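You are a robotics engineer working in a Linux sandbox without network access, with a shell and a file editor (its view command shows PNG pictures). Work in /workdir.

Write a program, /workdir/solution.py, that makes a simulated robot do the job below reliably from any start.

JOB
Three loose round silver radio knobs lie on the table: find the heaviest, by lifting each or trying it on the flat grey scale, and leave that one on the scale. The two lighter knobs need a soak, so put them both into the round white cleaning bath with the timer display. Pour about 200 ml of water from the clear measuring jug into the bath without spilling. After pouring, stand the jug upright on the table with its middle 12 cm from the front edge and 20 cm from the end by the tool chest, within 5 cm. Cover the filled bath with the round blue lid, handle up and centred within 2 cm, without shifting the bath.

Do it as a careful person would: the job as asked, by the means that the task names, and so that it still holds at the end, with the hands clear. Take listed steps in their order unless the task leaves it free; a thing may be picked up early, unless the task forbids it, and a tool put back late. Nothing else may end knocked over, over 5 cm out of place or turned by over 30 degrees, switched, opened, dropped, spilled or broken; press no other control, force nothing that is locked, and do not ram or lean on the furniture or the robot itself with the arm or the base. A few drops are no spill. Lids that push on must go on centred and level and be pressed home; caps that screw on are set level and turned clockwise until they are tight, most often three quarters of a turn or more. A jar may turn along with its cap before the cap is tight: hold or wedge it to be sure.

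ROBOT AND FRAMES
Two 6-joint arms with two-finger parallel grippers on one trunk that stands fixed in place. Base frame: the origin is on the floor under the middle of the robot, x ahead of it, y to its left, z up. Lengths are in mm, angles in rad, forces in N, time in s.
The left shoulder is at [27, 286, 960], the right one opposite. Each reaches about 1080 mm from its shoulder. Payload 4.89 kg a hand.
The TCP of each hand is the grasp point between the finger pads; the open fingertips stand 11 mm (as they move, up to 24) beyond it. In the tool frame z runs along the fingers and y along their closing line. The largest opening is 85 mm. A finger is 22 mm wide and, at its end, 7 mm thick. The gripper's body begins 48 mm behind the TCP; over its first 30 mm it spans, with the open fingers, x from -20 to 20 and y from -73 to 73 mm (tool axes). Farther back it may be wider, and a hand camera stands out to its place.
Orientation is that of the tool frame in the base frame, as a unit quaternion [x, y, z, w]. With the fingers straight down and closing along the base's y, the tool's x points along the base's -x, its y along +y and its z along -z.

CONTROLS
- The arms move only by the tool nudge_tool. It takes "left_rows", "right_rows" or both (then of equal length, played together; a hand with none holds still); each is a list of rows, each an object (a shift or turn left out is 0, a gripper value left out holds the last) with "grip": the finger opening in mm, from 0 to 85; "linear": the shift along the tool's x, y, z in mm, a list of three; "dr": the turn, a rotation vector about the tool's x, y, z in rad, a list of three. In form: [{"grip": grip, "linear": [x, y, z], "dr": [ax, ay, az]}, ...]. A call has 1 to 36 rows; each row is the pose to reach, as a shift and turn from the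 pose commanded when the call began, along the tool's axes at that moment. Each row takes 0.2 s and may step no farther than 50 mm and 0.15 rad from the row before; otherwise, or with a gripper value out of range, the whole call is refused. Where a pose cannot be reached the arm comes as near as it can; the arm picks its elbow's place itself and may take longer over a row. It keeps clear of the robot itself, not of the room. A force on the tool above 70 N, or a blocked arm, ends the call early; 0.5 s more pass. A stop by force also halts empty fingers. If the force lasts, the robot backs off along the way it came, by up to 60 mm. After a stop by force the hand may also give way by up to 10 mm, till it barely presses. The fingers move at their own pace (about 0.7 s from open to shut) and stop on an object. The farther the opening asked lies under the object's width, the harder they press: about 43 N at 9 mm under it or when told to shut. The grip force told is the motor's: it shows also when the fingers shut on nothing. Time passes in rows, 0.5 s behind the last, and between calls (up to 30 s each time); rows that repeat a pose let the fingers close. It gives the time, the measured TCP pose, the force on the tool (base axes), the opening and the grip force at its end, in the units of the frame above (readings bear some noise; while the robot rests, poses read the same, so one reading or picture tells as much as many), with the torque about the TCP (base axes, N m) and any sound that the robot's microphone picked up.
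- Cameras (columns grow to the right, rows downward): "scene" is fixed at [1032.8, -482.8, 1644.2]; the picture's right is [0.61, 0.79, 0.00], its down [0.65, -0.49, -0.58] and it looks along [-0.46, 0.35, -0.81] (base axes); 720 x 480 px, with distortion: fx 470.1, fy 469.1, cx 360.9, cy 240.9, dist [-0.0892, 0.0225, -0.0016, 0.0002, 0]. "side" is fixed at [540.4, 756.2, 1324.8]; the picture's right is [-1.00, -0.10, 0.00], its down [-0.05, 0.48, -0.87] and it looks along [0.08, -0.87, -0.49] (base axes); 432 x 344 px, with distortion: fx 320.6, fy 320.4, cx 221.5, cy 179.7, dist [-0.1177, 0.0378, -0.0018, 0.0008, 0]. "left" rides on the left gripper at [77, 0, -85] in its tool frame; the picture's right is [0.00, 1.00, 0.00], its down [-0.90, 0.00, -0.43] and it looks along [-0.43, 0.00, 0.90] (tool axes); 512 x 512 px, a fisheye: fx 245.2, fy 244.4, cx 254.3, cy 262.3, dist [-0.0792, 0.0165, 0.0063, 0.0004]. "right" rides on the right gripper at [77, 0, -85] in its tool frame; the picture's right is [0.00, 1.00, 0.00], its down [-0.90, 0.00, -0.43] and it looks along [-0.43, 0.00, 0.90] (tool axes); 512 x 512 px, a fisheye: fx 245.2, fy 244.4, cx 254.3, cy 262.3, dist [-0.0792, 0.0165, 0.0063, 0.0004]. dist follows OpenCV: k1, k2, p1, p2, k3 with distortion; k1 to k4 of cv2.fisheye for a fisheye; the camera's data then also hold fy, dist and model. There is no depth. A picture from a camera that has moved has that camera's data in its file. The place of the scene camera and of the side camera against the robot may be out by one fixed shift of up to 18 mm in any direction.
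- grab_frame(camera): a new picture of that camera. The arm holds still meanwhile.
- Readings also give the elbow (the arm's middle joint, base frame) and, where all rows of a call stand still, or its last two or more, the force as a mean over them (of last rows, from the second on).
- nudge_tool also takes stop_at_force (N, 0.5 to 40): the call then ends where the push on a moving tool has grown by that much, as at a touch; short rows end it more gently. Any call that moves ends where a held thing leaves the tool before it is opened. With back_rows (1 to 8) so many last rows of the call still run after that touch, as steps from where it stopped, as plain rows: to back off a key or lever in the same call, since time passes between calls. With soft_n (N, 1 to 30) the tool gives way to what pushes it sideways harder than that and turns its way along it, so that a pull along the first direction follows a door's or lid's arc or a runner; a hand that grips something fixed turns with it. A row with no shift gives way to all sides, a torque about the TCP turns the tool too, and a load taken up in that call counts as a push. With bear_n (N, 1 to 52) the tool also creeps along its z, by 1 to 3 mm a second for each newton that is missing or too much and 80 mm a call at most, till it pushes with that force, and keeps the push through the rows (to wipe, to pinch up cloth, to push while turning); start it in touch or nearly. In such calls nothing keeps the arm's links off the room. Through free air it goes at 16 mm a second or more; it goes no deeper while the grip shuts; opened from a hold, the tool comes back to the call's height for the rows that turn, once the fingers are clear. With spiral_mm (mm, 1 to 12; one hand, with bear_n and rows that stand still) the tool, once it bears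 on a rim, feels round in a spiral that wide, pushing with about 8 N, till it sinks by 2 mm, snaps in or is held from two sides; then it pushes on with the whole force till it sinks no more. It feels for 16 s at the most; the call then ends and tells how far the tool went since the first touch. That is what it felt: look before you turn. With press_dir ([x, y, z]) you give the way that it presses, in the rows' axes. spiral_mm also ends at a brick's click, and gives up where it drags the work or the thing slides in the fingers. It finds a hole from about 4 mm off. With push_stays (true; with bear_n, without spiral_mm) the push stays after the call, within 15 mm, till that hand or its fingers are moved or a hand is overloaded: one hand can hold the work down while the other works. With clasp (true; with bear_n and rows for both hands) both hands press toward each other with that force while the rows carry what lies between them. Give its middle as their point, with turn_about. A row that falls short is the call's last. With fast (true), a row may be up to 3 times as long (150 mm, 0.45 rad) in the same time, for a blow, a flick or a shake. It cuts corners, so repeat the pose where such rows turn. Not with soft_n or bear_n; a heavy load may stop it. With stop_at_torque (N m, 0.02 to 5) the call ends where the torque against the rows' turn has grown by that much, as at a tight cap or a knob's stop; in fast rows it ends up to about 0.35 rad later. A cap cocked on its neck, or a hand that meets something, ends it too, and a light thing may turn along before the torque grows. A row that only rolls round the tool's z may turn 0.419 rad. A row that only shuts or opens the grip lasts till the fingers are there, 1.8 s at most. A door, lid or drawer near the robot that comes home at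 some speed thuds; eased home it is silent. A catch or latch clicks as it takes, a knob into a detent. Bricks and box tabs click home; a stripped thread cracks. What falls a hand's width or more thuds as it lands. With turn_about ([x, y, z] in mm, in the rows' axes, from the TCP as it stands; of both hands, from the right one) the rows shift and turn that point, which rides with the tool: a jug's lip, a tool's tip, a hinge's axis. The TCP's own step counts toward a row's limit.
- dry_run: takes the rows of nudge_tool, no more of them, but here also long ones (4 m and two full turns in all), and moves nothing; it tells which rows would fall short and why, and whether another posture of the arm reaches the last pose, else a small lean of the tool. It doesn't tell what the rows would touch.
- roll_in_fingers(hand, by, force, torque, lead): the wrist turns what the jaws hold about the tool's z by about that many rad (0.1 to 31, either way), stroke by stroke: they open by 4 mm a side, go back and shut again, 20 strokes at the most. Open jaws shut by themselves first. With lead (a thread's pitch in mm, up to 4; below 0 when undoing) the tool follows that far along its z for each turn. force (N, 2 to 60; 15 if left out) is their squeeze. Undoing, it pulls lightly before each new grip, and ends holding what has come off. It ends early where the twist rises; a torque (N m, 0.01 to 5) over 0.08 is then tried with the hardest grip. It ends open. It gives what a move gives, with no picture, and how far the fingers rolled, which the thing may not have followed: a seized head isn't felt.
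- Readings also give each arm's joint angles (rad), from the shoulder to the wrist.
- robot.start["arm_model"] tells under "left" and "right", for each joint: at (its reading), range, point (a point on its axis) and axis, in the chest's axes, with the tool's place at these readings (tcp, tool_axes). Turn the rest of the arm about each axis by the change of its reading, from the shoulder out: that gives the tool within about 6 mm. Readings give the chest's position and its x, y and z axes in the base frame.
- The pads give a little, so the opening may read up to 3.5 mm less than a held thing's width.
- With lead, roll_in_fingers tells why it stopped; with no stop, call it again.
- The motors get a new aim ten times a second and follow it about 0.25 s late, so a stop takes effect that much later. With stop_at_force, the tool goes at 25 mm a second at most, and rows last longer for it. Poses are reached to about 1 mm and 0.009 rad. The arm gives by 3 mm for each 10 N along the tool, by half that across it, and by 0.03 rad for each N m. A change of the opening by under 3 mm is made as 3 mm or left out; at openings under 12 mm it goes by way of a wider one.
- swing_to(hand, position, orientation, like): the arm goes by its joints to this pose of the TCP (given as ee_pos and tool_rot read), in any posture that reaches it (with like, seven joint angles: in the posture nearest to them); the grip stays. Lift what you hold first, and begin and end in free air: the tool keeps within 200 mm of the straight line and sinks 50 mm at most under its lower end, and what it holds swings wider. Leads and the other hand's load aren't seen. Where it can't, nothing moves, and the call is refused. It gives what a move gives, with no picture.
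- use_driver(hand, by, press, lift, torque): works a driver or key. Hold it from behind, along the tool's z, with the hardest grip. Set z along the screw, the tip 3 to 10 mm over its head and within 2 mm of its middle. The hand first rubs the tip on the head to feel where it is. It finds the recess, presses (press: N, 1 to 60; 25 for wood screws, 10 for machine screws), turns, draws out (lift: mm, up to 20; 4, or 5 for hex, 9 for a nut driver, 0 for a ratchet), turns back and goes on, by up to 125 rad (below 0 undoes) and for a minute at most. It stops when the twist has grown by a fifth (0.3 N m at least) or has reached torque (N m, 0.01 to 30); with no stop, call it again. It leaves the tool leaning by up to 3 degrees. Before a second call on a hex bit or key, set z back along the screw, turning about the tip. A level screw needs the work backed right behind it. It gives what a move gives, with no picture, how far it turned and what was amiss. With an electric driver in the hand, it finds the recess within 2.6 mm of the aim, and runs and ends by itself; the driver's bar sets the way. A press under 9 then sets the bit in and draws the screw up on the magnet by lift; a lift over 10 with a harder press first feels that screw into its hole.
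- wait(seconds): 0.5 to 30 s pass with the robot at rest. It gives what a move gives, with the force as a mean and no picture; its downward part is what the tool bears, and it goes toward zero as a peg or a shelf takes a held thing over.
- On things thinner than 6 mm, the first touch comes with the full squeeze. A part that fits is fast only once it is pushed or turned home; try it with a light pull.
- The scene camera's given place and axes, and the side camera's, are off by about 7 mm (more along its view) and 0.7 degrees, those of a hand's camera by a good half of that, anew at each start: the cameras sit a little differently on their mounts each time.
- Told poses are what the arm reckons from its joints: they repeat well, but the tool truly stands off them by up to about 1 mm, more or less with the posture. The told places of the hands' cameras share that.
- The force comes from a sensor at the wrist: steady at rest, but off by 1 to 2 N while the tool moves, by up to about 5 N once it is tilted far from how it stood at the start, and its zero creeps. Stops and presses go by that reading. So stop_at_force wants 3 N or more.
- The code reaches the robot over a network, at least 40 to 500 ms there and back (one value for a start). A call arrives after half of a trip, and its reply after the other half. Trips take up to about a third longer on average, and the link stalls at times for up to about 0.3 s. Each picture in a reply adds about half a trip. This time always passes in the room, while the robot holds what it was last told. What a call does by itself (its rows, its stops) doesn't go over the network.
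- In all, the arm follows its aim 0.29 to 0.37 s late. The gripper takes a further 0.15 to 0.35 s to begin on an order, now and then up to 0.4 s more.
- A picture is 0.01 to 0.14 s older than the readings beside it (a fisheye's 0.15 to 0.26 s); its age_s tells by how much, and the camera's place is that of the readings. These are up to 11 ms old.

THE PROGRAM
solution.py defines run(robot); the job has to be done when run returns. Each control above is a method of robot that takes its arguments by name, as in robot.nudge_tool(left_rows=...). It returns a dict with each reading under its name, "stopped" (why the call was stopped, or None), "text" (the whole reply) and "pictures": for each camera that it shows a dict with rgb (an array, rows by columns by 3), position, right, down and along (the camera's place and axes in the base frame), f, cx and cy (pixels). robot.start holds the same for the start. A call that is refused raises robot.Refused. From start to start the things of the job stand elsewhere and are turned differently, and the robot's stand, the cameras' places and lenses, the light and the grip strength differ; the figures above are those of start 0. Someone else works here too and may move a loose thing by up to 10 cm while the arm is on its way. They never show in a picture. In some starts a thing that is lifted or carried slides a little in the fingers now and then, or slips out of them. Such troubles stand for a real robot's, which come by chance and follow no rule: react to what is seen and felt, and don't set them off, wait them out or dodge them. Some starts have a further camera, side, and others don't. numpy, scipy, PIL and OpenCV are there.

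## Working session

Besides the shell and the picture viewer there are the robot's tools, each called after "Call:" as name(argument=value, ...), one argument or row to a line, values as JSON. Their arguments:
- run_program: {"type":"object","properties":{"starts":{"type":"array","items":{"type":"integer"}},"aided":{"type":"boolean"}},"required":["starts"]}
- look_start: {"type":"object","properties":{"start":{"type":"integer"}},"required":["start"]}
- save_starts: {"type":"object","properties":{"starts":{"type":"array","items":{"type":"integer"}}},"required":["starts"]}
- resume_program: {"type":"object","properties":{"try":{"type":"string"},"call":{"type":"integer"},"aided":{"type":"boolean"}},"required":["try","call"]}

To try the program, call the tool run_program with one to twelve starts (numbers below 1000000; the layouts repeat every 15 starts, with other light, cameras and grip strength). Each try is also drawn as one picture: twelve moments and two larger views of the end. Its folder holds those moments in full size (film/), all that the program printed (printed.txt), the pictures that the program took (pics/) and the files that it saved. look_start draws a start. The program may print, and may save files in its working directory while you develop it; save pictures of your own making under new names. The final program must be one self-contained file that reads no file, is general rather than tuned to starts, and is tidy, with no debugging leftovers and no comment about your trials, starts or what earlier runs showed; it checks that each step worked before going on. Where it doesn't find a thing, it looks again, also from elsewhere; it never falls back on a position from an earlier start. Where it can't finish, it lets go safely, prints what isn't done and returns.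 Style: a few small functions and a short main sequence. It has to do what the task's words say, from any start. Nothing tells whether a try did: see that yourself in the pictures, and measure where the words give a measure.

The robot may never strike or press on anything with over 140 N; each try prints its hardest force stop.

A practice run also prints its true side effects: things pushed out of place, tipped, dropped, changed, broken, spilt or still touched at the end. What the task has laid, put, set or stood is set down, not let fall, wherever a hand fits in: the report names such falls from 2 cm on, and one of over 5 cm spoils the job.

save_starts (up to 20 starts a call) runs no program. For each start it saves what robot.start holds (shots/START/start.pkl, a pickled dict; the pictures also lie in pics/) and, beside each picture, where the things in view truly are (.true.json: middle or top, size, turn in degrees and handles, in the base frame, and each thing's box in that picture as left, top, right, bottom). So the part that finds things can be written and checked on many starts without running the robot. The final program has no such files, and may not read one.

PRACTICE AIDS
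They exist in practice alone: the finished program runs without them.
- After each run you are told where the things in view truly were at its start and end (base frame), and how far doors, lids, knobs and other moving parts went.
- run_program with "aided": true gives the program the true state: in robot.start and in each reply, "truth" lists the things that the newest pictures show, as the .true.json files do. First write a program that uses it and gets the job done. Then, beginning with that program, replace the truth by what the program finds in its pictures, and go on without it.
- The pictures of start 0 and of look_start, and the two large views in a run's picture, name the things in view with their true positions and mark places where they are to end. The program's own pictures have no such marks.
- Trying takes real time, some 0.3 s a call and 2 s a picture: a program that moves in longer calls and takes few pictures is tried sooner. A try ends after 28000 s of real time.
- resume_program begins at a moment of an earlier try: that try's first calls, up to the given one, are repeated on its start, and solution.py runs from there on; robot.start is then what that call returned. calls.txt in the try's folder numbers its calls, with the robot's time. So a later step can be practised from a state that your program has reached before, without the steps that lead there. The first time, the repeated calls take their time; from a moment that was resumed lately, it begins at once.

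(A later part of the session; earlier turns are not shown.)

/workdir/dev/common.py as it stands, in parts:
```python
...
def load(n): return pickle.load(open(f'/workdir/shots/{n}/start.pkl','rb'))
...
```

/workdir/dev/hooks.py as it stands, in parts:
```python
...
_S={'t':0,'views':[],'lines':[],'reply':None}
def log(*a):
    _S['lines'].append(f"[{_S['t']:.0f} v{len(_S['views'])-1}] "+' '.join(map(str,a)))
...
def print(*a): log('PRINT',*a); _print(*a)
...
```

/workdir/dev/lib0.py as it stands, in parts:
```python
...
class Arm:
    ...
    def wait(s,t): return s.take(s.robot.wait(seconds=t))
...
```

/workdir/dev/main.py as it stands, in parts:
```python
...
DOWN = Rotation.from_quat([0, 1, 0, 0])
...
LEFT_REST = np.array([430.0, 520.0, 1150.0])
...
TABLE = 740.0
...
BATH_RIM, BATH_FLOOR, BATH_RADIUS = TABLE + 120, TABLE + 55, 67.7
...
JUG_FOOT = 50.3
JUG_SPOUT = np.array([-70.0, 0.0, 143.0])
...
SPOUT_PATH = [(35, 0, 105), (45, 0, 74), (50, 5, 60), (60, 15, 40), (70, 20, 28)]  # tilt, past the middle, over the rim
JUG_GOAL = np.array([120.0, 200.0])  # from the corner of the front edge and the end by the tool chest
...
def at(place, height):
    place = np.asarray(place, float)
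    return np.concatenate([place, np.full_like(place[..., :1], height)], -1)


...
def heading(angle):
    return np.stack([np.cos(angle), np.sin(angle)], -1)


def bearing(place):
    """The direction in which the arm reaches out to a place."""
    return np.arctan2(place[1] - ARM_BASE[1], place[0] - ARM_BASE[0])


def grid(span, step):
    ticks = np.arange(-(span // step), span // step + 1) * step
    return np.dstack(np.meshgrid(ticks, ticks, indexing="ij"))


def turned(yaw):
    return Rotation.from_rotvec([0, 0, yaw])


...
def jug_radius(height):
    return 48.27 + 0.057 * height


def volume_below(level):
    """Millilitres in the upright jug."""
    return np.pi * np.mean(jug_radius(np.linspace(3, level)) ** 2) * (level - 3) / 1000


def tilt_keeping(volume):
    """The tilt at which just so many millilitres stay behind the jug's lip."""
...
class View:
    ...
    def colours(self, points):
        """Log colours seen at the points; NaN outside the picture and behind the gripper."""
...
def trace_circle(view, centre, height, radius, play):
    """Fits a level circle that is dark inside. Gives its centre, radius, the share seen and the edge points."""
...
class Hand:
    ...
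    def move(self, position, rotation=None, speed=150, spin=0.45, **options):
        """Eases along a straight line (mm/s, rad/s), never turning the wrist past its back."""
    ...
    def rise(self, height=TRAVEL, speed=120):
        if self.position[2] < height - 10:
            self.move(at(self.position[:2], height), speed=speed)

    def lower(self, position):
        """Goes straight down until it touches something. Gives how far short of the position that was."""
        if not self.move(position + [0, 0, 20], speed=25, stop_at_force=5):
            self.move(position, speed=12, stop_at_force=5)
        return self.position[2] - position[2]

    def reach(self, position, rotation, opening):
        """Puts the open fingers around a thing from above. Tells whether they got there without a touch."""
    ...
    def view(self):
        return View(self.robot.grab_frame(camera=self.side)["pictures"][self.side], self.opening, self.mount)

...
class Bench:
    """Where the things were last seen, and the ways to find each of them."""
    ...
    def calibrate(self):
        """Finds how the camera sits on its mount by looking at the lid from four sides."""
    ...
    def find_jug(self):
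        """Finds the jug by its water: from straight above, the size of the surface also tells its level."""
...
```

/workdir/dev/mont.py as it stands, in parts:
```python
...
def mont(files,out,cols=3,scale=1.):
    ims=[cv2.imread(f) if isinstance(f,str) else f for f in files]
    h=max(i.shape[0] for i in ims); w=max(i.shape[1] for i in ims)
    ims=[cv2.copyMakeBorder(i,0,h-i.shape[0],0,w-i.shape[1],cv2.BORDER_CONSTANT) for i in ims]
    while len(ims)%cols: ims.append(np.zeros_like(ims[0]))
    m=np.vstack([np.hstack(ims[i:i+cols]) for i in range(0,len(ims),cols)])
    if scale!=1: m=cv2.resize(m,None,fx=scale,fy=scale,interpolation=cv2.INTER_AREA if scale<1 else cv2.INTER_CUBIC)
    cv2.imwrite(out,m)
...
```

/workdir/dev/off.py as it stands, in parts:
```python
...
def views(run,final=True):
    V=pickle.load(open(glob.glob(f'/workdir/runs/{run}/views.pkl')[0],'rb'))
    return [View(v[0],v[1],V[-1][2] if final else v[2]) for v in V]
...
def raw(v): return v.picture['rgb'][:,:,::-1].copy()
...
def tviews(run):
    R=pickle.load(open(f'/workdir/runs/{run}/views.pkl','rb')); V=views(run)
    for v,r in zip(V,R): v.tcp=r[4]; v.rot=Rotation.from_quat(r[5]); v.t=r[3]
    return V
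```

```bash
cd /workdir; sed -n 800,880p dev/main.py; for s in 22 18 15 4; do echo == $s; cat runs/013_start$s/log.txt | cut -c1-150; done
```

```text
        weigh_knob(bench, heaviest)


def soak_the_lighter_knobs(bench):
    soak_knob(bench, bench.knobs[0], 1)
    soak_knob(bench, bench.knobs[1], -1)


def make_room_for_the_jug(bench):
    bench.find_lid()
    goal = bench.corner + JUG_GOAL
    if apart(bench.lid, goal) < LID_RADIUS + JUG_FOOT + 10:
        carry_lid(bench, goal + (bench.lid - goal) * 165 / apart(bench.lid, goal), TABLE)


def pour_the_water(bench):
    bench.find_jug()
    full, aim = volume_below(bench.level), WATER
    for _ in range(3):
        pour(bench, full - aim)
        stand_the_jug(bench)
        poured = full - volume_below(bench.level)
        print(f"{poured:.0f} ml poured")
        if poured > 0.9 * WATER:
            return
        aim += (WATER - poured) / 2
    raise Trouble(f"only {poured:.0f} ml came out")


@retried
def stand_the_jug(bench):
    hand, goal = bench.hand, bench.corner + JUG_GOAL
    if not hand.taken_at:
        bench.find_jug()
        if apart(bench.jug, goal) < 25:
            return
        pick_jug(bench)
    position = at(goal, TABLE) + JUG_GRIP
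    hand.move(at(position[:2], hand.position[2]), jug_hold(bench), speed=100, spin=0.4)
    if hand.lower(position) > 28:
        raise Trouble("something lies where the jug is to stand")
    hand.grip(75)
    bench.jug = goal
    bench.find_jug()
    if apart(bench.jug, goal) > 25:
        raise Trouble("the jug does not stand where it should")


def cover_the_bath(bench):
    bench.find_bath()
    carry_lid(bench, bench.bath, LID_SEAT)


def check_and_withdraw(bench):
    leave_the_heaviest_on_the_scale(bench)
    stand_the_jug(bench)
    bench.hand.rise(TABLE + 350)


def run(robot):
    bench = Bench(Hand(robot, "right"))
    steps = [survey_the_bench, weigh_the_knobs, leave_the_heaviest_on_the_scale, soak_the_lighter_knobs,
             make_room_for_the_jug, pour_the_water, stand_the_jug, cover_the_bath, check_and_withdraw]
    try:
        Hand(robot, "left").move(LEFT_REST)
        while steps:
            steps[0](bench)
            log('done', steps[0].__name__)  #DEV
            del steps[0]
    except Trouble as trouble:
        print(f"Stopped: {trouble}. Not done: {', '.join(step.__name__.replace('_', ' ') for step in steps)}")
        with suppress(Trouble):
            bench.hand.let_go()
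== 22
[15 v-1] 0 at True w 25.6 gf 0.0 c [14  0 72] h [94  0 80] tilt 0 0.2
[17 v-1] 0 shut w 3.5 gf 22.1 c [15  1 72] h [96  1 80] tilt 0 0.3
[20 v-1] 0 up w 3.2 gf 22.1 c [15  1 67] h [95  3 76] tilt 2 0.2
[24 v-1] 0 near w 3.2 gf 22.2 c [15  1 68] h [95  3 76] tilt 1 0.2
[30 v-1] 0 ready w 3.2 gf 22.0 c [16  0 67] h [96  2 77] tilt 44 42.7
[37 v-1] 0 final w 3.2 gf 22.0 c [16  1 67] h [96  2 76] tilt 61 59.7
[41 v0] 0 waited w 3.2 gf 22.5 c [16  1 67] h [96  2 76] tilt 61 59.7
[49 v0] 0 back w 3.2 gf 22.1 c [16  1 67] h [95  2 76] tilt 1 0.1
[61 v0] STOP stopped in row 8 (right hand): the force on the tool changed by as much as was asked; the  [479.7, -131.0, 860.3] [-0.4, -0.2, -1.7]
[61 v0] 0 down w 3.2 gf 22.0 c [15  1 64] h [95  3 72] tilt 0 0.6
[72 v0] 1 at True w 25.9 gf 0.1 c [15  0 72] h [95  0 80] tilt 0 0.2
[73 v0] 1 shut w 4.5 gf 23.3 c [15  0 72] h [95  0 80] tilt 0 0.1
[76 v0] 1 up w 4.5 gf 23.0 c [15  0 71] h [95  0 81] tilt 2 0.3
[81 v0] 1 near w 4.5 gf 24.1 c [15  0 72] h [95 -1 81] tilt 1 0.3
[87 v0] 1 ready w 3.5 gf 22.0 c [15  0 71] h [95 -5 79] tilt 44 42.8
[94 v0] 1 final w 3.5 gf 22.9 c [14  1 70] h [95 -5 76] tilt 59 60.8
[98 v1] 1 waited w 3.5 gf 22.1 c [14  1 70] h [95 -5 76] tilt 59 60.8
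[106 v1] 1 back w 3.5 gf 22.5 c [13  2 71] h [93 -4 76] tilt 5 0.3
[117 v1] STOP stopped in row 4 (right hand): the force on the tool changed by as much as was asked; the  [492.5, -149.9, 877.5] [0.6, 0.4, -1.8]
[117 v1] 1 down w 3.5 gf 22.5 c [13  2 70] h [94 -4 76] tilt 4 0.5
[126 v1] STOP stopped in row 6 (right hand): the force on the tool changed by as much as was asked; the  [492.7, -135.8, 908.8] [-0.4, 0.1, 0.4]
[127 v1] 2 at False w 25.9 gf 0.1 c [20  9 11] h [100   8  19] tilt 0 0.1
[128 v1] 2 shut w 0.0 gf 20.9 c [20  9 11] h [100   8  19] tilt 0 0.1
[130 v1] 2 up w 0.0 gf 21.4 c [ 20   9 -73] h [100   8 -65] tilt 0 0.1
[135 v1] 2 near w 0.0 gf 20.9 c [-212  140  -74] h [-135  162  -66] tilt 0 0.1
[141 v1] 2 ready w 0.0 gf 20.5 c [-418  140  286] h [-355  163  240] tilt 0 42.4
[148 v1] 2 final w 0.0 gf 20.7 c [-321  139  426] h [-277  162  362] tilt 0 61.5
[152 v2] 2 waited w 0.0 gf 21.1 c [-321  139  426] h [-277  162  362] tilt 0 61.5
[160 v2] 2 back w 0.0 gf 21.1 c [-214  142  -70] h [-136  164  -63] tilt 0 0.4
[171 v2] STOP stopped in row 3 (right hand): the force on the tool changed by as much as was asked; the  [479.4, -132.0, 870.5] [-0.5, -1.0, 0.8]
[171 v2] 2 down w 0.0 gf 21.2 c [40 -1 54] h [118  18  62] tilt 0 0.1
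[174 v2] end
== 18
[15 v-1] 0 at True w 25.6 gf 0.1 c [15  0 72] h [95  0 80] tilt 0 0.1
[16 v-1] 0 shut w 4.0 gf 24.0 c [15  0 72] h [95  1 80] tilt 0 0.2
[20 v-1] 0 up w 3.2 gf 22.4 c [13 -1 57] h [93 -4 65] tilt 2 0.1
[25 v-1] 0 near w 3.2 gf 22.7 c [14  1 58] h [94 -2 66] tilt 2 0.4
[31 v-1] 0 ready w 3.2 gf 23.2 c [14  1 57] h [95 -1 66] tilt 42 42.2
[38 v-1] 0 final w 3.2 gf 23.3 c [14  1 58] h [94 -2 65] tilt 60 60.0
[43 v0] 0 waited w 3.2 gf 22.6 c [14  1 58] h [95 -2 65] tilt 60 60.0
[51 v0] 0 back w 3.2 gf 22.4 c [14  0 58] h [95 -2 65] tilt 2 0.4
[62 v0] STOP stopped in row 5 (right hand): the force on the tool changed by as much as was asked; the  [489.2, -244.8, 867.3] [-0.6, 0.7, -3.6]
[62 v0] 0 down w 3.2 gf 23.0 c [15  1 58] h [95 -3 66] tilt 1 0.2
[77 v0] 1 at True w 26.0 gf 0.1 c [15  0 72] h [95  0 79] tilt 0 0.2
[79 v0] 1 shut w 3.6 gf 23.4 c [15  0 72] h [94 -2 80] tilt 0 0.1
[82 v0] 1 up w 3.6 gf 23.5 c [15  1 71] h [95 -2 80] tilt 1 0.2
[86 v0] 1 near w 3.6 gf 23.7 c [15  0 72] h [95 -2 81] tilt 1 0.4
[92 v0] 1 ready w 3.6 gf 23.7 c [15  2 72] h [95 -1 80] tilt 43 42.4
[99 v0] 1 final w 3.6 gf 23.3 c [14  1 72] h [94 -2 78] tilt 60 60.9
[104 v1] 1 waited w 3.6 gf 23.8 c [14  2 72] h [94 -2 78] tilt 60 60.9
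[111 v1] 1 back w 3.6 gf 24.1 c [14  3 71] h [95 -2 79] tilt 3 0.2
[124 v1] 1 down w 3.6 gf 23.7 c [14  1 72] h [95 -3 79] tilt 1 0.7
[140 v1] 2 at True w 26.0 gf 0.0 c [15  0 72] h [95  0 80] tilt 0 0.3
[141 v1] 2 shut w 3.6 gf 22.8 c [15  0 72] h [94 -1 80] tilt 0 0.3
[145 v1] 2 up w 3.6 gf 24.1 c [15  0 72] h [95 -1 79] tilt 1 0.2
[148 v1] 2 near w 3.2 gf 23.6 c [15  1 66] h [95 -2 75] tilt 1 0.2
[155 v1] 2 ready w 3.2 gf 22.8 c [15  1 67] h [95 -1 74] tilt 43 42.4
[162 v1] 2 final w 3.2 gf 22.8 c [15  0 66] h [95 -2 74] tilt 63 62.1
[167 v2] 2 waited w 3.2 gf 22.5 c [15  0 66] h [95 -2 74] tilt 63 62.1
[174 v2] 2 back w 3.2 gf 23.2 c [15  1 66] h [95 -1 75] tilt 1 0.1
[187 v2] STOP stopped in row 9 (right hand): the force on the tool changed by as much as was asked; the  [489.3, -245.2, 857.7] [-1.1, -0.2, -1.3]
[187 v2] 2 down w 3.2 gf 22.6 c [15  1 67] h [95 -2 75] tilt 0 0.6
[190 v2] end
== 15
[14 v-1] 0 at True w 26.0 gf 0.0 c [15  0 73] h [95  1 81] tilt 0 0.1
[16 v-1] 0 shut w 3.6 gf 24.6 c [15 -1 72] h [95  0 80] tilt 0 0.1
[19 v-1] 0 up w 3.1 gf 25.0 c [15 -1 70] h [96 -3 79] tilt 2 0.4
[25 v-1] 0 near w 3.1 gf 24.9 c [15 -1 60] h [95 -4 69] tilt 2 0.4
[31 v-1] 0 ready w 3.1 gf 25.1 c [15 -1 60] h [95 -3 69] tilt 43 42.2
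[38 v-1] 0 final w 3.1 gf 24.8 c [15 -1 61] h [95 -4 69] tilt 61 60.2
[43 v0] 0 waited w 3.1 gf 24.9 c [15 -1 61] h [95 -4 69] tilt 61 60.2
[51 v0] 0 back w 3.1 gf 25.3 c [15 -1 60] h [94 -4 70] tilt 1 0.2
[64 v0] STOP stopped in row 7 (right hand): the force on the tool changed by as much as was asked; the  [539.7, -195.0, 863.4] [0.1, 0.3, -2.9]
[64 v0] 0 down w 3.1 gf 24.4 c [14  0 61] h [95 -4 69] tilt 0 0.5
[80 v0] 1 at True w 26.0 gf 0.0 c [14  0 73] h [94  0 80] tilt 0 0.4
[81 v0] 1 shut w 4.4 gf 26.5 c [15  0 73] h [95  1 80] tilt 0 0.2
[85 v0] 1 up w 4.4 gf 26.6 c [15  0 72] h [95  1 81] tilt 1 0.1
[89 v0] 1 near w 4.4 gf 26.8 c [15  0 72] h [95  0 81] tilt 1 0.3
[95 v0] 1 ready w 4.4 gf 26.2 c [15  0 73] h [96  0 80] tilt 43 42.7
[102 v0] 1 final w 4.4 gf 26.1 c [14  0 72] h [95  0 79] tilt 61 60.5
[107 v1] 1 waited w 4.4 gf 26.3 c [14  0 72] h [95  0 79] tilt 61 60.5
[115 v1] 1 back w 4.4 gf 26.6 c [14  0 72] h [95  0 81] tilt 1 0.2
[128 v1] 1 down w 4.4 gf 26.2 c [15  0 71] h [95  0 81] tilt 1 0.3
[144 v1] 2 at True w 26.0 gf 0.1 c [14  0 72] h [94  1 80] tilt 0 0.0
[146 v1] 2 shut w 3.6 gf 25.7 c [15 -1 72] h [95  1 80] tilt 0 0.0
[149 v1] 2 up w 3.9 gf 25.7 c [15 -1 72] h [96  0 80] tilt 2 0.4
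[154 v1] 2 near w 3.6 gf 25.7 c [15 -1 72] h [96 -1 80] tilt 1 0.5
[160 v1] 2 ready w 3.1 gf 25.3 c [14 -2 67] h [95 -4 72] tilt 42 42.5
[167 v1] 2 final w 3.1 gf 25.2 c [14 -2 66] h [95 -4 72] tilt 61 62.0
[172 v2] 2 waited w 3.1 gf 24.9 c [14 -2 66] h [95 -4 72] tilt 61 62.0
[181 v2] 2 back w 3.1 gf 24.7 c [14 -1 55] h [95 -3 63] tilt 1 0.4
[191 v2] STOP stopped in row 27 (right hand): the force on the tool changed by as much as was asked; the [539.5, -194.9, 875.5] [-0.3, 0.0, -1.8]
[191 v2] 2 down w 2.9 gf 24.8 c [15  0 49] h [94 -3 57] tilt 0 0.6
[194 v2] end
== 4
[15 v-1] 0 at True w 26.0 gf 0.1 c [15  0 72] h [95  0 80] tilt 0 0.2
[16 v-1] 0 shut w 4.0 gf 20.0 c [15  0 72] h [95  0 80] tilt 0 0.1
[20 v-1] 0 up w 4.0 gf 20.1 c [15  0 72] h [95  0 80] tilt 1 0.1
[25 v-1] 0 near w 4.0 gf 19.5 c [15  0 71] h [95  0 80] tilt 1 0.1
[31 v-1] 0 ready w 4.0 gf 20.0 c [15  1 71] h [94 -1 80] tilt 43 42.6
[37 v-1] 0 final w 4.0 gf 20.4 c [14  1 72] h [95 -1 79] tilt 60 59.6
[42 v0] 0 waited w 4.0 gf 19.7 c [14  1 72] h [95 -1 79] tilt 60 59.6
[50 v0] 0 back w 4.0 gf 20.3 c [15  0 71] h [95 -1 80] tilt 1 0.2
[62 v0] 0 down w 4.0 gf 20.0 c [15  0 71] h [95 -1 79] tilt 1 0.5
[74 v0] 1 at True w 26.0 gf 0.1 c [15  0 72] h [95  1 81] tilt 0 0.2
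[75 v0] 1 shut w 4.4 gf 20.4 c [14  0 72] h [95  1 80] tilt 0 0.1
[79 v0] 1 up w 4.4 gf 20.8 c [15  0 72] h [95  1 81] tilt 1 0.3
[82 v0] 1 near w 4.4 gf 20.1 c [15  0 72] h [95  1 81] tilt 1 0.1
[89 v0] 1 ready w 4.4 gf 20.2 c [14  0 72] h [95  1 81] tilt 43 42.4
[95 v0] 1 final w 4.4 gf 20.7 c [14  0 73] h [94  1 80] tilt 61 61.2
[100 v1] 1 waited w 4.4 gf 20.3 c [14  1 73] h [94  1 80] tilt 61 61.2
[108 v1] 1 back w 4.0 gf 20.0 c [14  2 71] h [94 -3 78] tilt 4 0.3
[120 v1] STOP stopped in row 10 (right hand): the force on the tool changed by as much as was asked; the [541.7, -149.4, 864.3] [0.1, 0.2, -3.9]
[120 v1] 1 down w 3.6 gf 19.3 c [14  0 71] h [95 -3 80] tilt 1 0.6
[135 v1] 2 at True w 26.0 gf 0.0 c [15  0 72] h [95  0 80] tilt 0 0.2
[137 v1] 2 shut w 4.0 gf 19.9 c [15  0 72] h [95  0 80] tilt 0 0.3
[140 v1] 2 up w 4.0 gf 20.2 c [15 -1 72] h [95  1 80] tilt 2 0.4
[144 v1] 2 near w 4.0 gf 19.9 c [15  0 72] h [95  1 80] tilt 1 0.6
[150 v1] 2 ready w 4.0 gf 19.7 c [15 -1 72] h [94  1 80] tilt 43 42.6
[157 v1] 2 final w 4.0 gf 20.3 c [14  0 72] h [94  1 80] tilt 62 61.8
[162 v2] 2 waited w 4.0 gf 20.1 c [14  0 72] h [94  1 80] tilt 62 61.8
[170 v2] 2 back w 4.0 gf 20.5 c [15 -1 72] h [96  1 80] tilt 1 0.1
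[182 v2] STOP stopped in row 9 (right hand): the force on the tool changed by as much as was asked; the  [539.7, -195.3, 858.3] [-0.4, 0.1, -1.6]
[182 v2] 2 down w 3.2 gf 19.1 c [15  0 66] h [95 -3 74] tilt 0 0.3
[185 v2] end
```

```bash
cd /workdir; grep -h "near\|ready\|final\|poured" runs/009_start{0,18,22,23,26}/log.txt | cut -c1-220; cat > dev/t.py <<'E'
from off import *
ims=[]
for s in (22,18,15,4):
    ims+= [raw(v) for v in views(f'013_start{s}')]
mont([ims[i] for i in (0,3,5,6,8,9)],'m.png',3,1)
E
cd dev; python3 t.py
```

```text
[671 v98] near [ 833.9 -165.5  997. ] tilt 0.16 w 48.9 gf 39.9 f [-0.5, -0.8, -4.7] tq [0.17, -0.42, 0.0] [('water jug', [775.0, -179.0, 950.0], 3)]
[687 v99] ready 3.0 [1001.5 -129.2 1014.3] tilt 63.68 w 48.9 gf 39.6 f [1.2, -4.1, 0.1] tq [0.2, 0.57, 0.56] [('water jug', [1017.0, -127.0, 939.0], 67)]
[694 v100] final 67.8 keep 162 [ 999.3 -129.5 1015.5] tilt 64.84 w 48.9 gf 39.3 f [0.9, -4.4, 0.5] tq [0.21, 0.5, 0.6] [('water jug', [1016.0, -127.0, 941.0], 68)]
[729 v102] PRINT 202 ml poured
[377 v55] near [ 735.1 -322.4  994.6] tilt 0.47 w 48.8 gf 24.6 f [-0.8, 0.4, -5.1] tq [-0.06, -0.48, -0.01] [('water jug', [675.0, -324.0, 941.0], 4)]
[391 v56] ready 4.0 [ 907.6 -315.9 1014.4] tilt 63.22 w 48.8 gf 24.3 f [-0.4, 0.0, -2.8] tq [0.03, 0.01, 0.04] [('water jug', [929.0, -314.0, 937.0], 68)]
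[397 v57] final 67.3 keep 170 [ 907.  -315.3 1014.5] tilt 63.4 w 48.8 gf 24.2 f [-0.5, -0.1, -2.4] tq [0.04, -0.01, 0.05] [('water jug', [929.0, -314.0, 937.0], 68)]
[427 v59] PRINT 198 ml poured
[712 v175] near [ 779.6 -279.8  995.7] tilt 0.34 w 48.8 gf 23.5 f [-0.1, 0.4, -4.0] tq [-0.02, -0.35, 0.0] [('water jug', [719.0, -286.0, 951.0], 3)]
[725 v176] ready 2.8 [ 951.7 -266.  1014.9] tilt 63.32 w 47.7 gf 21.3 f [1.6, 0.7, -2.6] tq [0.02, 0.23, -0.14] [('water jug', [972.0, -267.0, 939.0], 67)]
[732 v177] final 67.4 keep 167 [ 950.2 -265.8 1014.9] tilt 64.8 w 47.7 gf 20.8 f [1.7, 0.8, -2.3] tq [0.02, 0.2, -0.17] [('water jug', [973.0, -267.0, 939.0], 68)]
[760 v181] PRINT 204 ml poured
[491 v55] near [ 796.8 -281.9  996.9] tilt 0.36 w 49.1 gf 37.9 f [-0.1, -0.3, -5.6] tq [0.08, -0.43, 0.01] [('water jug', [737.0, -286.0, 956.0], 1)]
[505 v56] ready 0.7 [ 974.  -268.6 1013. ] tilt 58.47 w 49.1 gf 37.7 f [-0.9, -1.7, -4.9] tq [0.16, -0.04, 0.13] [('water jug', [977.0, -268.0, 939.0], 59)]
[513 v57] final 62.4 keep 262 [ 971. -269. 1014.] tilt 61.55 w 49.1 gf 37.1 f [-1.0, -1.9, -3.6] tq [0.17, 0.0, 0.17] [('water jug', [978.0, -268.0, 941.0], 63)]
[546 v58] PRINT 204 ml poured
[423 v58] near [ 754.8 -255.1  997.7] tilt 0.41 w 48.8 gf 40.2 f [-0.1, 0.0, -5.4] tq [0.05, -0.46, 0.0] [('water jug', [695.0, -263.0, 953.0], 2)]
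[436 v59] ready 1.9 [ 932.5 -233.2 1012.8] tilt 59.39 w 48.8 gf 40.7 f [0.3, 1.2, -3.7] tq [-0.11, 0.2, -0.17] [('water jug', [940.0, -233.0, 937.0], 62)]
[443 v60] final 63.4 keep 242 [ 929.3 -232.4 1014. ] tilt 61.35 w 48.8 gf 40.3 f [-0.4, 1.2, -3.2] tq [-0.09, 0.1, -0.21] [('water jug', [939.0, -232.0, 939.0], 64)]
[472 v61] PRINT 206 ml poured
```

View /workdir/dev/m.png

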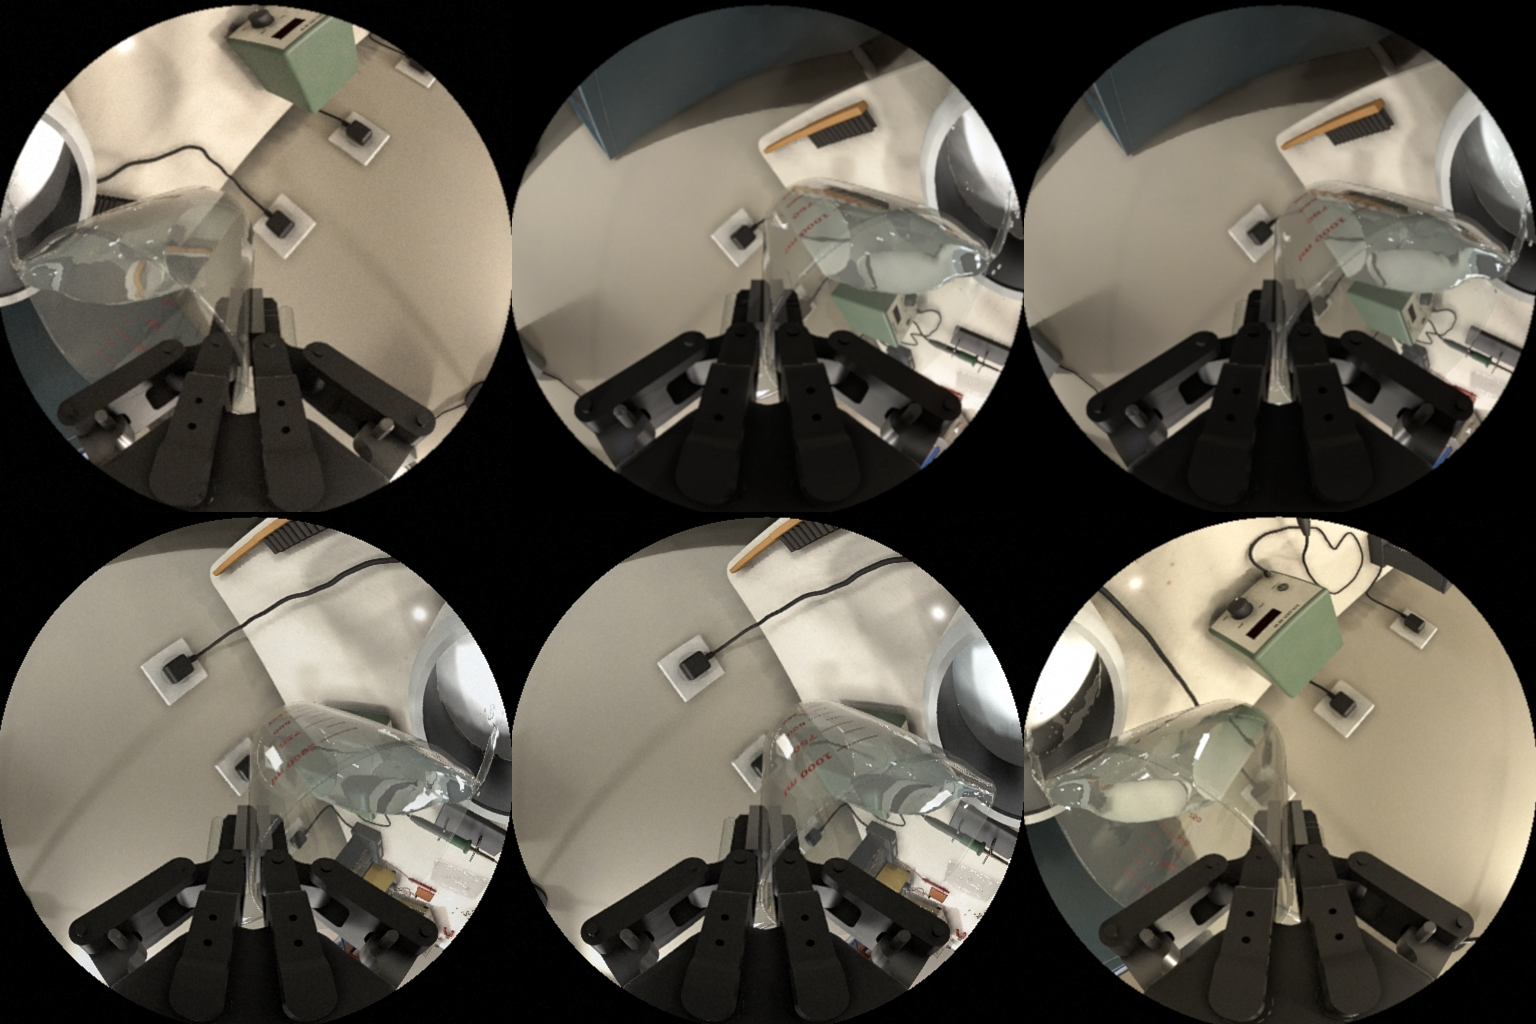

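```bash
cd /workdir/dev; cat > t.py <<'E'
from off import *
ims=[]
D={22:[(-1,.62,112),(1,.52,120)],18:[(1,.62,112),(-1,.52,120),(1,.62,112)],15:[(1,.62,112),(-1,.52,120),(1,.62,112)],4:[(-1,.62,112),(-1,.52,120),(1,.62,112)]}
data=[]
for s in D:
    for v,(sd,phi,zg) in zip(tviews(f'013_start{s}'),D[s]):
        bestc=None
        for side in (1,-1):
            grip=at(55.3*heading(-side*phi),zg)
            hold=turned(-side*phi)*Rotation.from_rotvec([0,0.057,0])*turned(side*np.pi/2)*DOWN
            J=v.rot*hold.inv(); e=abs(J.as_matrix()[2,1])+(J.as_matrix()[2,0]<0)
            if bestc is None or e<bestc[0]: bestc=(e,side,grip,J)
        e,side,grip,J=bestc
        data.append((s,v,side,grip,J))
        cam=J.inv().apply(v.position-v.tcp)+grip
        a0=np.arctan2(cam[1],cam[0]); half=np.arccos((JUG_FOOT+.057*cam[2])/np.hypot(*cam[:2]))
        hs=np.r_[np.arange(140,0,-1.),np.zeros(90),np.arange(0,140.)]
        an=a0+side*np.r_[np.full(140,-half),np.linspace(-half,half,90),np.full(140,half)]
        off=np.arange(-15,15,.25)
        P=np.dstack([heading(an)[:,None]*(JUG_FOOT+.057*hs[:,None]+off)[...,None],np.repeat(hs[:,None],len(off),1)])
        col=v.colours(v.tcp+(P-grip)@J.as_matrix().T)
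        im=np.nan_to_num(np.exp(col)-10).clip(0,255).astype('u1')[:,:,::-1].copy(); im[::6,60]=(0,0,255)
        ims.append(im); print(s,side,cam,np.degrees(half))
pickle.dump(data,open('jugdata.pkl','wb'))
mont(ims,'m.png',11,1.4)
E
python3 t.py
```

```text
22 -1 [  5.13  98.53 196.67] 51.431185838598864
22 -1 [ 15.13  97.96 204.25] 51.32520233029397
18 1 [  5.1  -96.07 196.25] 50.2728343228728
18 -1 [ 14.87  98.09 204.57] 51.35024971679246
18 1 [  5.4  -96.12 196.28] 50.30734885788723
15 1 [  4.66 -98.55 197.13] 51.41314615365716
15 -1 [ 14.64  95.42 205.22] 50.04245780671705
15 1 [  4.81 -98.67 197.14] 51.46977142028518
4 -1 [  5.39  97.3  195.74] 50.902555019002776
4 -1 [ 14.85  96.66 204.07] 50.70877480157
4 1 [  5.02 -97.5  195.84] 50.98339094407443
```

View /workdir/dev/m.png

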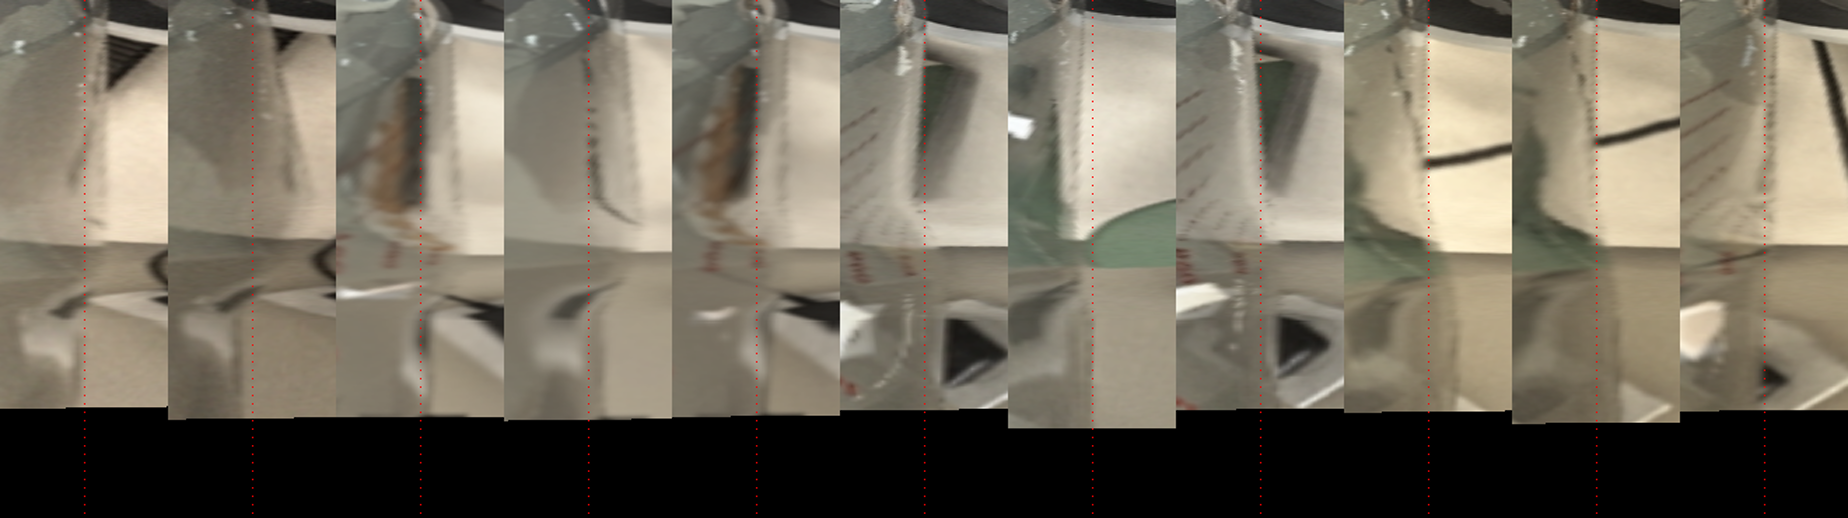

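```bash
cd /workdir/dev; cat > t.py <<'E'
from off import *
data=pickle.load(open('jugdata.pkl','rb'))
T=[1.3,-1.8,0,-.9,.9,.8,.5,-1,.4,-.2,.2]
def gauge(view,position,jug,grip):
    heights, offsets = np.arange(10, 126, 2), np.arange(-36, 36, 0.25)
    way = at(heading(np.copysign(2.42, grip[1])), 0)
    points = (jug_radius(heights)[:, None, None] + offsets[:, None]) * way + heights[:, None, None] * [0, 0, 1]
    grey = view.colours(position + (points - grip) @ jug.as_matrix().T).mean(-1)
    edges = np.tanh(abs(np.nan_to_num(np.gradient(cv2.GaussianBlur(grey, (7, 3), 1.5), axis=1))) / 0.008)
    outermost = edges - 0.7 * np.roll(cv2.blur(edges, (9, 1)), -12, axis=1)
    lines = grid(12, 0.25).reshape(-1, 2) / [1, 80]
    outline = lines[:, :1] + lines[:, 1:] * (grip[2] - heights)
    scores = outermost[np.arange(len(heights)), np.searchsorted(offsets, outline)].mean(1)
    b=lines[scores.argmax()]
    return b,scores.max(),scores[abs(lines[:,1]-b[1])>.03].max()
X=[]
for (s,v,side,grip,J),t in zip(data,T):
    b,sc,s2=gauge(v,v.tcp,J,grip); X.append(np.degrees(b[1])); print(s,b[0],round(X[-1],1),round(sc,2),round(s2,2),t)
p=np.polyfit(X,T,1); print(p,np.polyval(p,X)-T)
E
python3 t.py
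```

```text
22 5.5 0.2 0.59 0.53 1.3
22 6.75 3.0 0.7 0.64 -1.8
18 8.5 0.4 0.77 0.66 0
18 10.0 1.1 0.72 0.61 -0.9
18 8.75 -0.7 0.62 0.51 0.9
15 12.0 -2.7 0.52 0.45 0.8
15 1.25 -0.5 0.82 0.63 0.5
15 0.25 0.9 0.53 0.53 -1
4 2.25 -0.5 0.68 0.57 0.4
4 3.0 0.0 0.73 0.6 -0.2
4 4.25 0.2 0.67 0.67 0.2
[-0.53  0.08] [-1.32  0.27 -0.11  0.41 -0.44  0.7  -0.14  0.6  -0.04  0.28 -0.22]
```

```bash
cd /workdir; cat > dev/x3.py <<'E'

def things(r):
    t=r['truth']; return t['things'] if isinstance(t,dict) else t
def get(r,name): return next((u for u in things(r) if name in u['name']),None)
def run(robot):
    hand=Hand(robot,'right'); Hand(robot,'left').move(LEFT_REST)
    bench=Bench(hand)
    b=get(robot.start,'ultra'); bath=np.array(b['centre'][:2])+12*heading(np.radians(b['yaw']+90))
    goal=np.array(get(robot.start,'table end')['top'][:2])+10
    bench.corner=goal-JUG_GOAL; bench.lid=np.array(get(robot.start,'bath lid')['centre'][:2]); bench.calibrate()
    phi,zg=0.62,107
    j=get(robot.start,'jug'); handle=np.radians(j['yaw']); axis=np.array(j['centre'][:2])-15*heading(handle)
    bench.jug=axis; bench.find_jug(); full=volume_below(bench.level)
    side=np.copysign(1,-handle)
    grip=at(55*heading(-side*phi),zg)
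    hold=turned(-side*phi)*Rotation.from_rotvec([0,0.057,0])*turned(side*np.pi/2)*DOWN
    def tr(tag):
        j=get(_S['reply'],'jug'); R=(hand.rotation*hold.inv())
        if j: log(tag,'w',hand.opening,'gf',_S['reply']['right_grasp_force'],'c',(R.inv().apply(j['centre']-hand.position)+grip).round().astype(int),'h',(R.inv().apply(j['handles'][0]-hand.position)+grip).round().astype(int),'tilt',j['tilt'],round(np.degrees(np.arccos(min(1,R.as_matrix()[2,2]))),1))
    def wt(tag):
        R=[robot.wait(seconds=1.5) for _ in range(4)]
        log(tag,[r['right_ft_force'] for r in R],[r['right_wrist_torque'] for r in R])
    wt('empty')
    ok=hand.reach(at(axis,TABLE)+turned(handle).apply(grip),turned(handle)*hold,26); tr(f'at {ok}')
    centre, _, share, _ = trace_circle(hand.view(), bench.jug, TABLE + bench.level, jug_radius(bench.level), 6)
    log('jug at grip', (centre - bench.jug).round(1), round(share, 2))
    hand.grip(0); tr('shut')
    hand.rise(BATH_RIM+25+zg,speed=70); tr('up'); wt('up')
    def tip(tilt, beyond, above, **pace):
        facing = turned(bearing(bath) - 0.1)
        jug = facing * Rotation.from_rotvec([0, -tilt, 0])
        spout = at(bath, BATH_RIM) + facing.apply([beyond, 0, above])
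        hand.move(spout + jug.apply(grip - JUG_SPOUT), jug * hold, **pace)
    def over_bath(tilt, **pace):
        degrees, beyond, above = np.transpose(SPOUT_PATH)
        tip(tilt, np.interp(np.degrees(tilt), degrees, beyond), np.interp(np.degrees(tilt), degrees, above), **pace)
    ready=min(0.8, tilt_keeping(full) - 0.13)
    tip(0, -210, 168, speed=90, spin=0.4); tr('near'); hand.view(); wt('near')
    tip(ready - 0.05, -35, 130, speed=70, spin=0.25)
    over_bath(ready, speed=45); tr('ready'); wt('ready')
    for aim in (140,200):
        over_bath(tilt_keeping(full-aim), spin=0.06); tr(f'final {aim}'); hand.view()
        wt('pouring')
        over_bath(ready, spin=0.25); tr('ready'); wt('ready')
    tip(ready - 0.05, -35, 130, speed=70)
    tip(0, -210, 168, speed=80, spin=0.3); tr('back'); wt('near')
    end=turned(handle); position=at(axis,TABLE)+end.apply(grip)
    hand.move(at(position[:2], hand.position[2]), end*hold, speed=100, spin=0.4)
    hand.lower(position); tr('down'); hand.grip(26); hand.rise()
    bench.find_jug(); log('poured',full-volume_below(bench.level)); wt('empty')
E
cat dev/main.py dev/x3.py dev/hooks.py > solution.py
```

```text
(no output)
```

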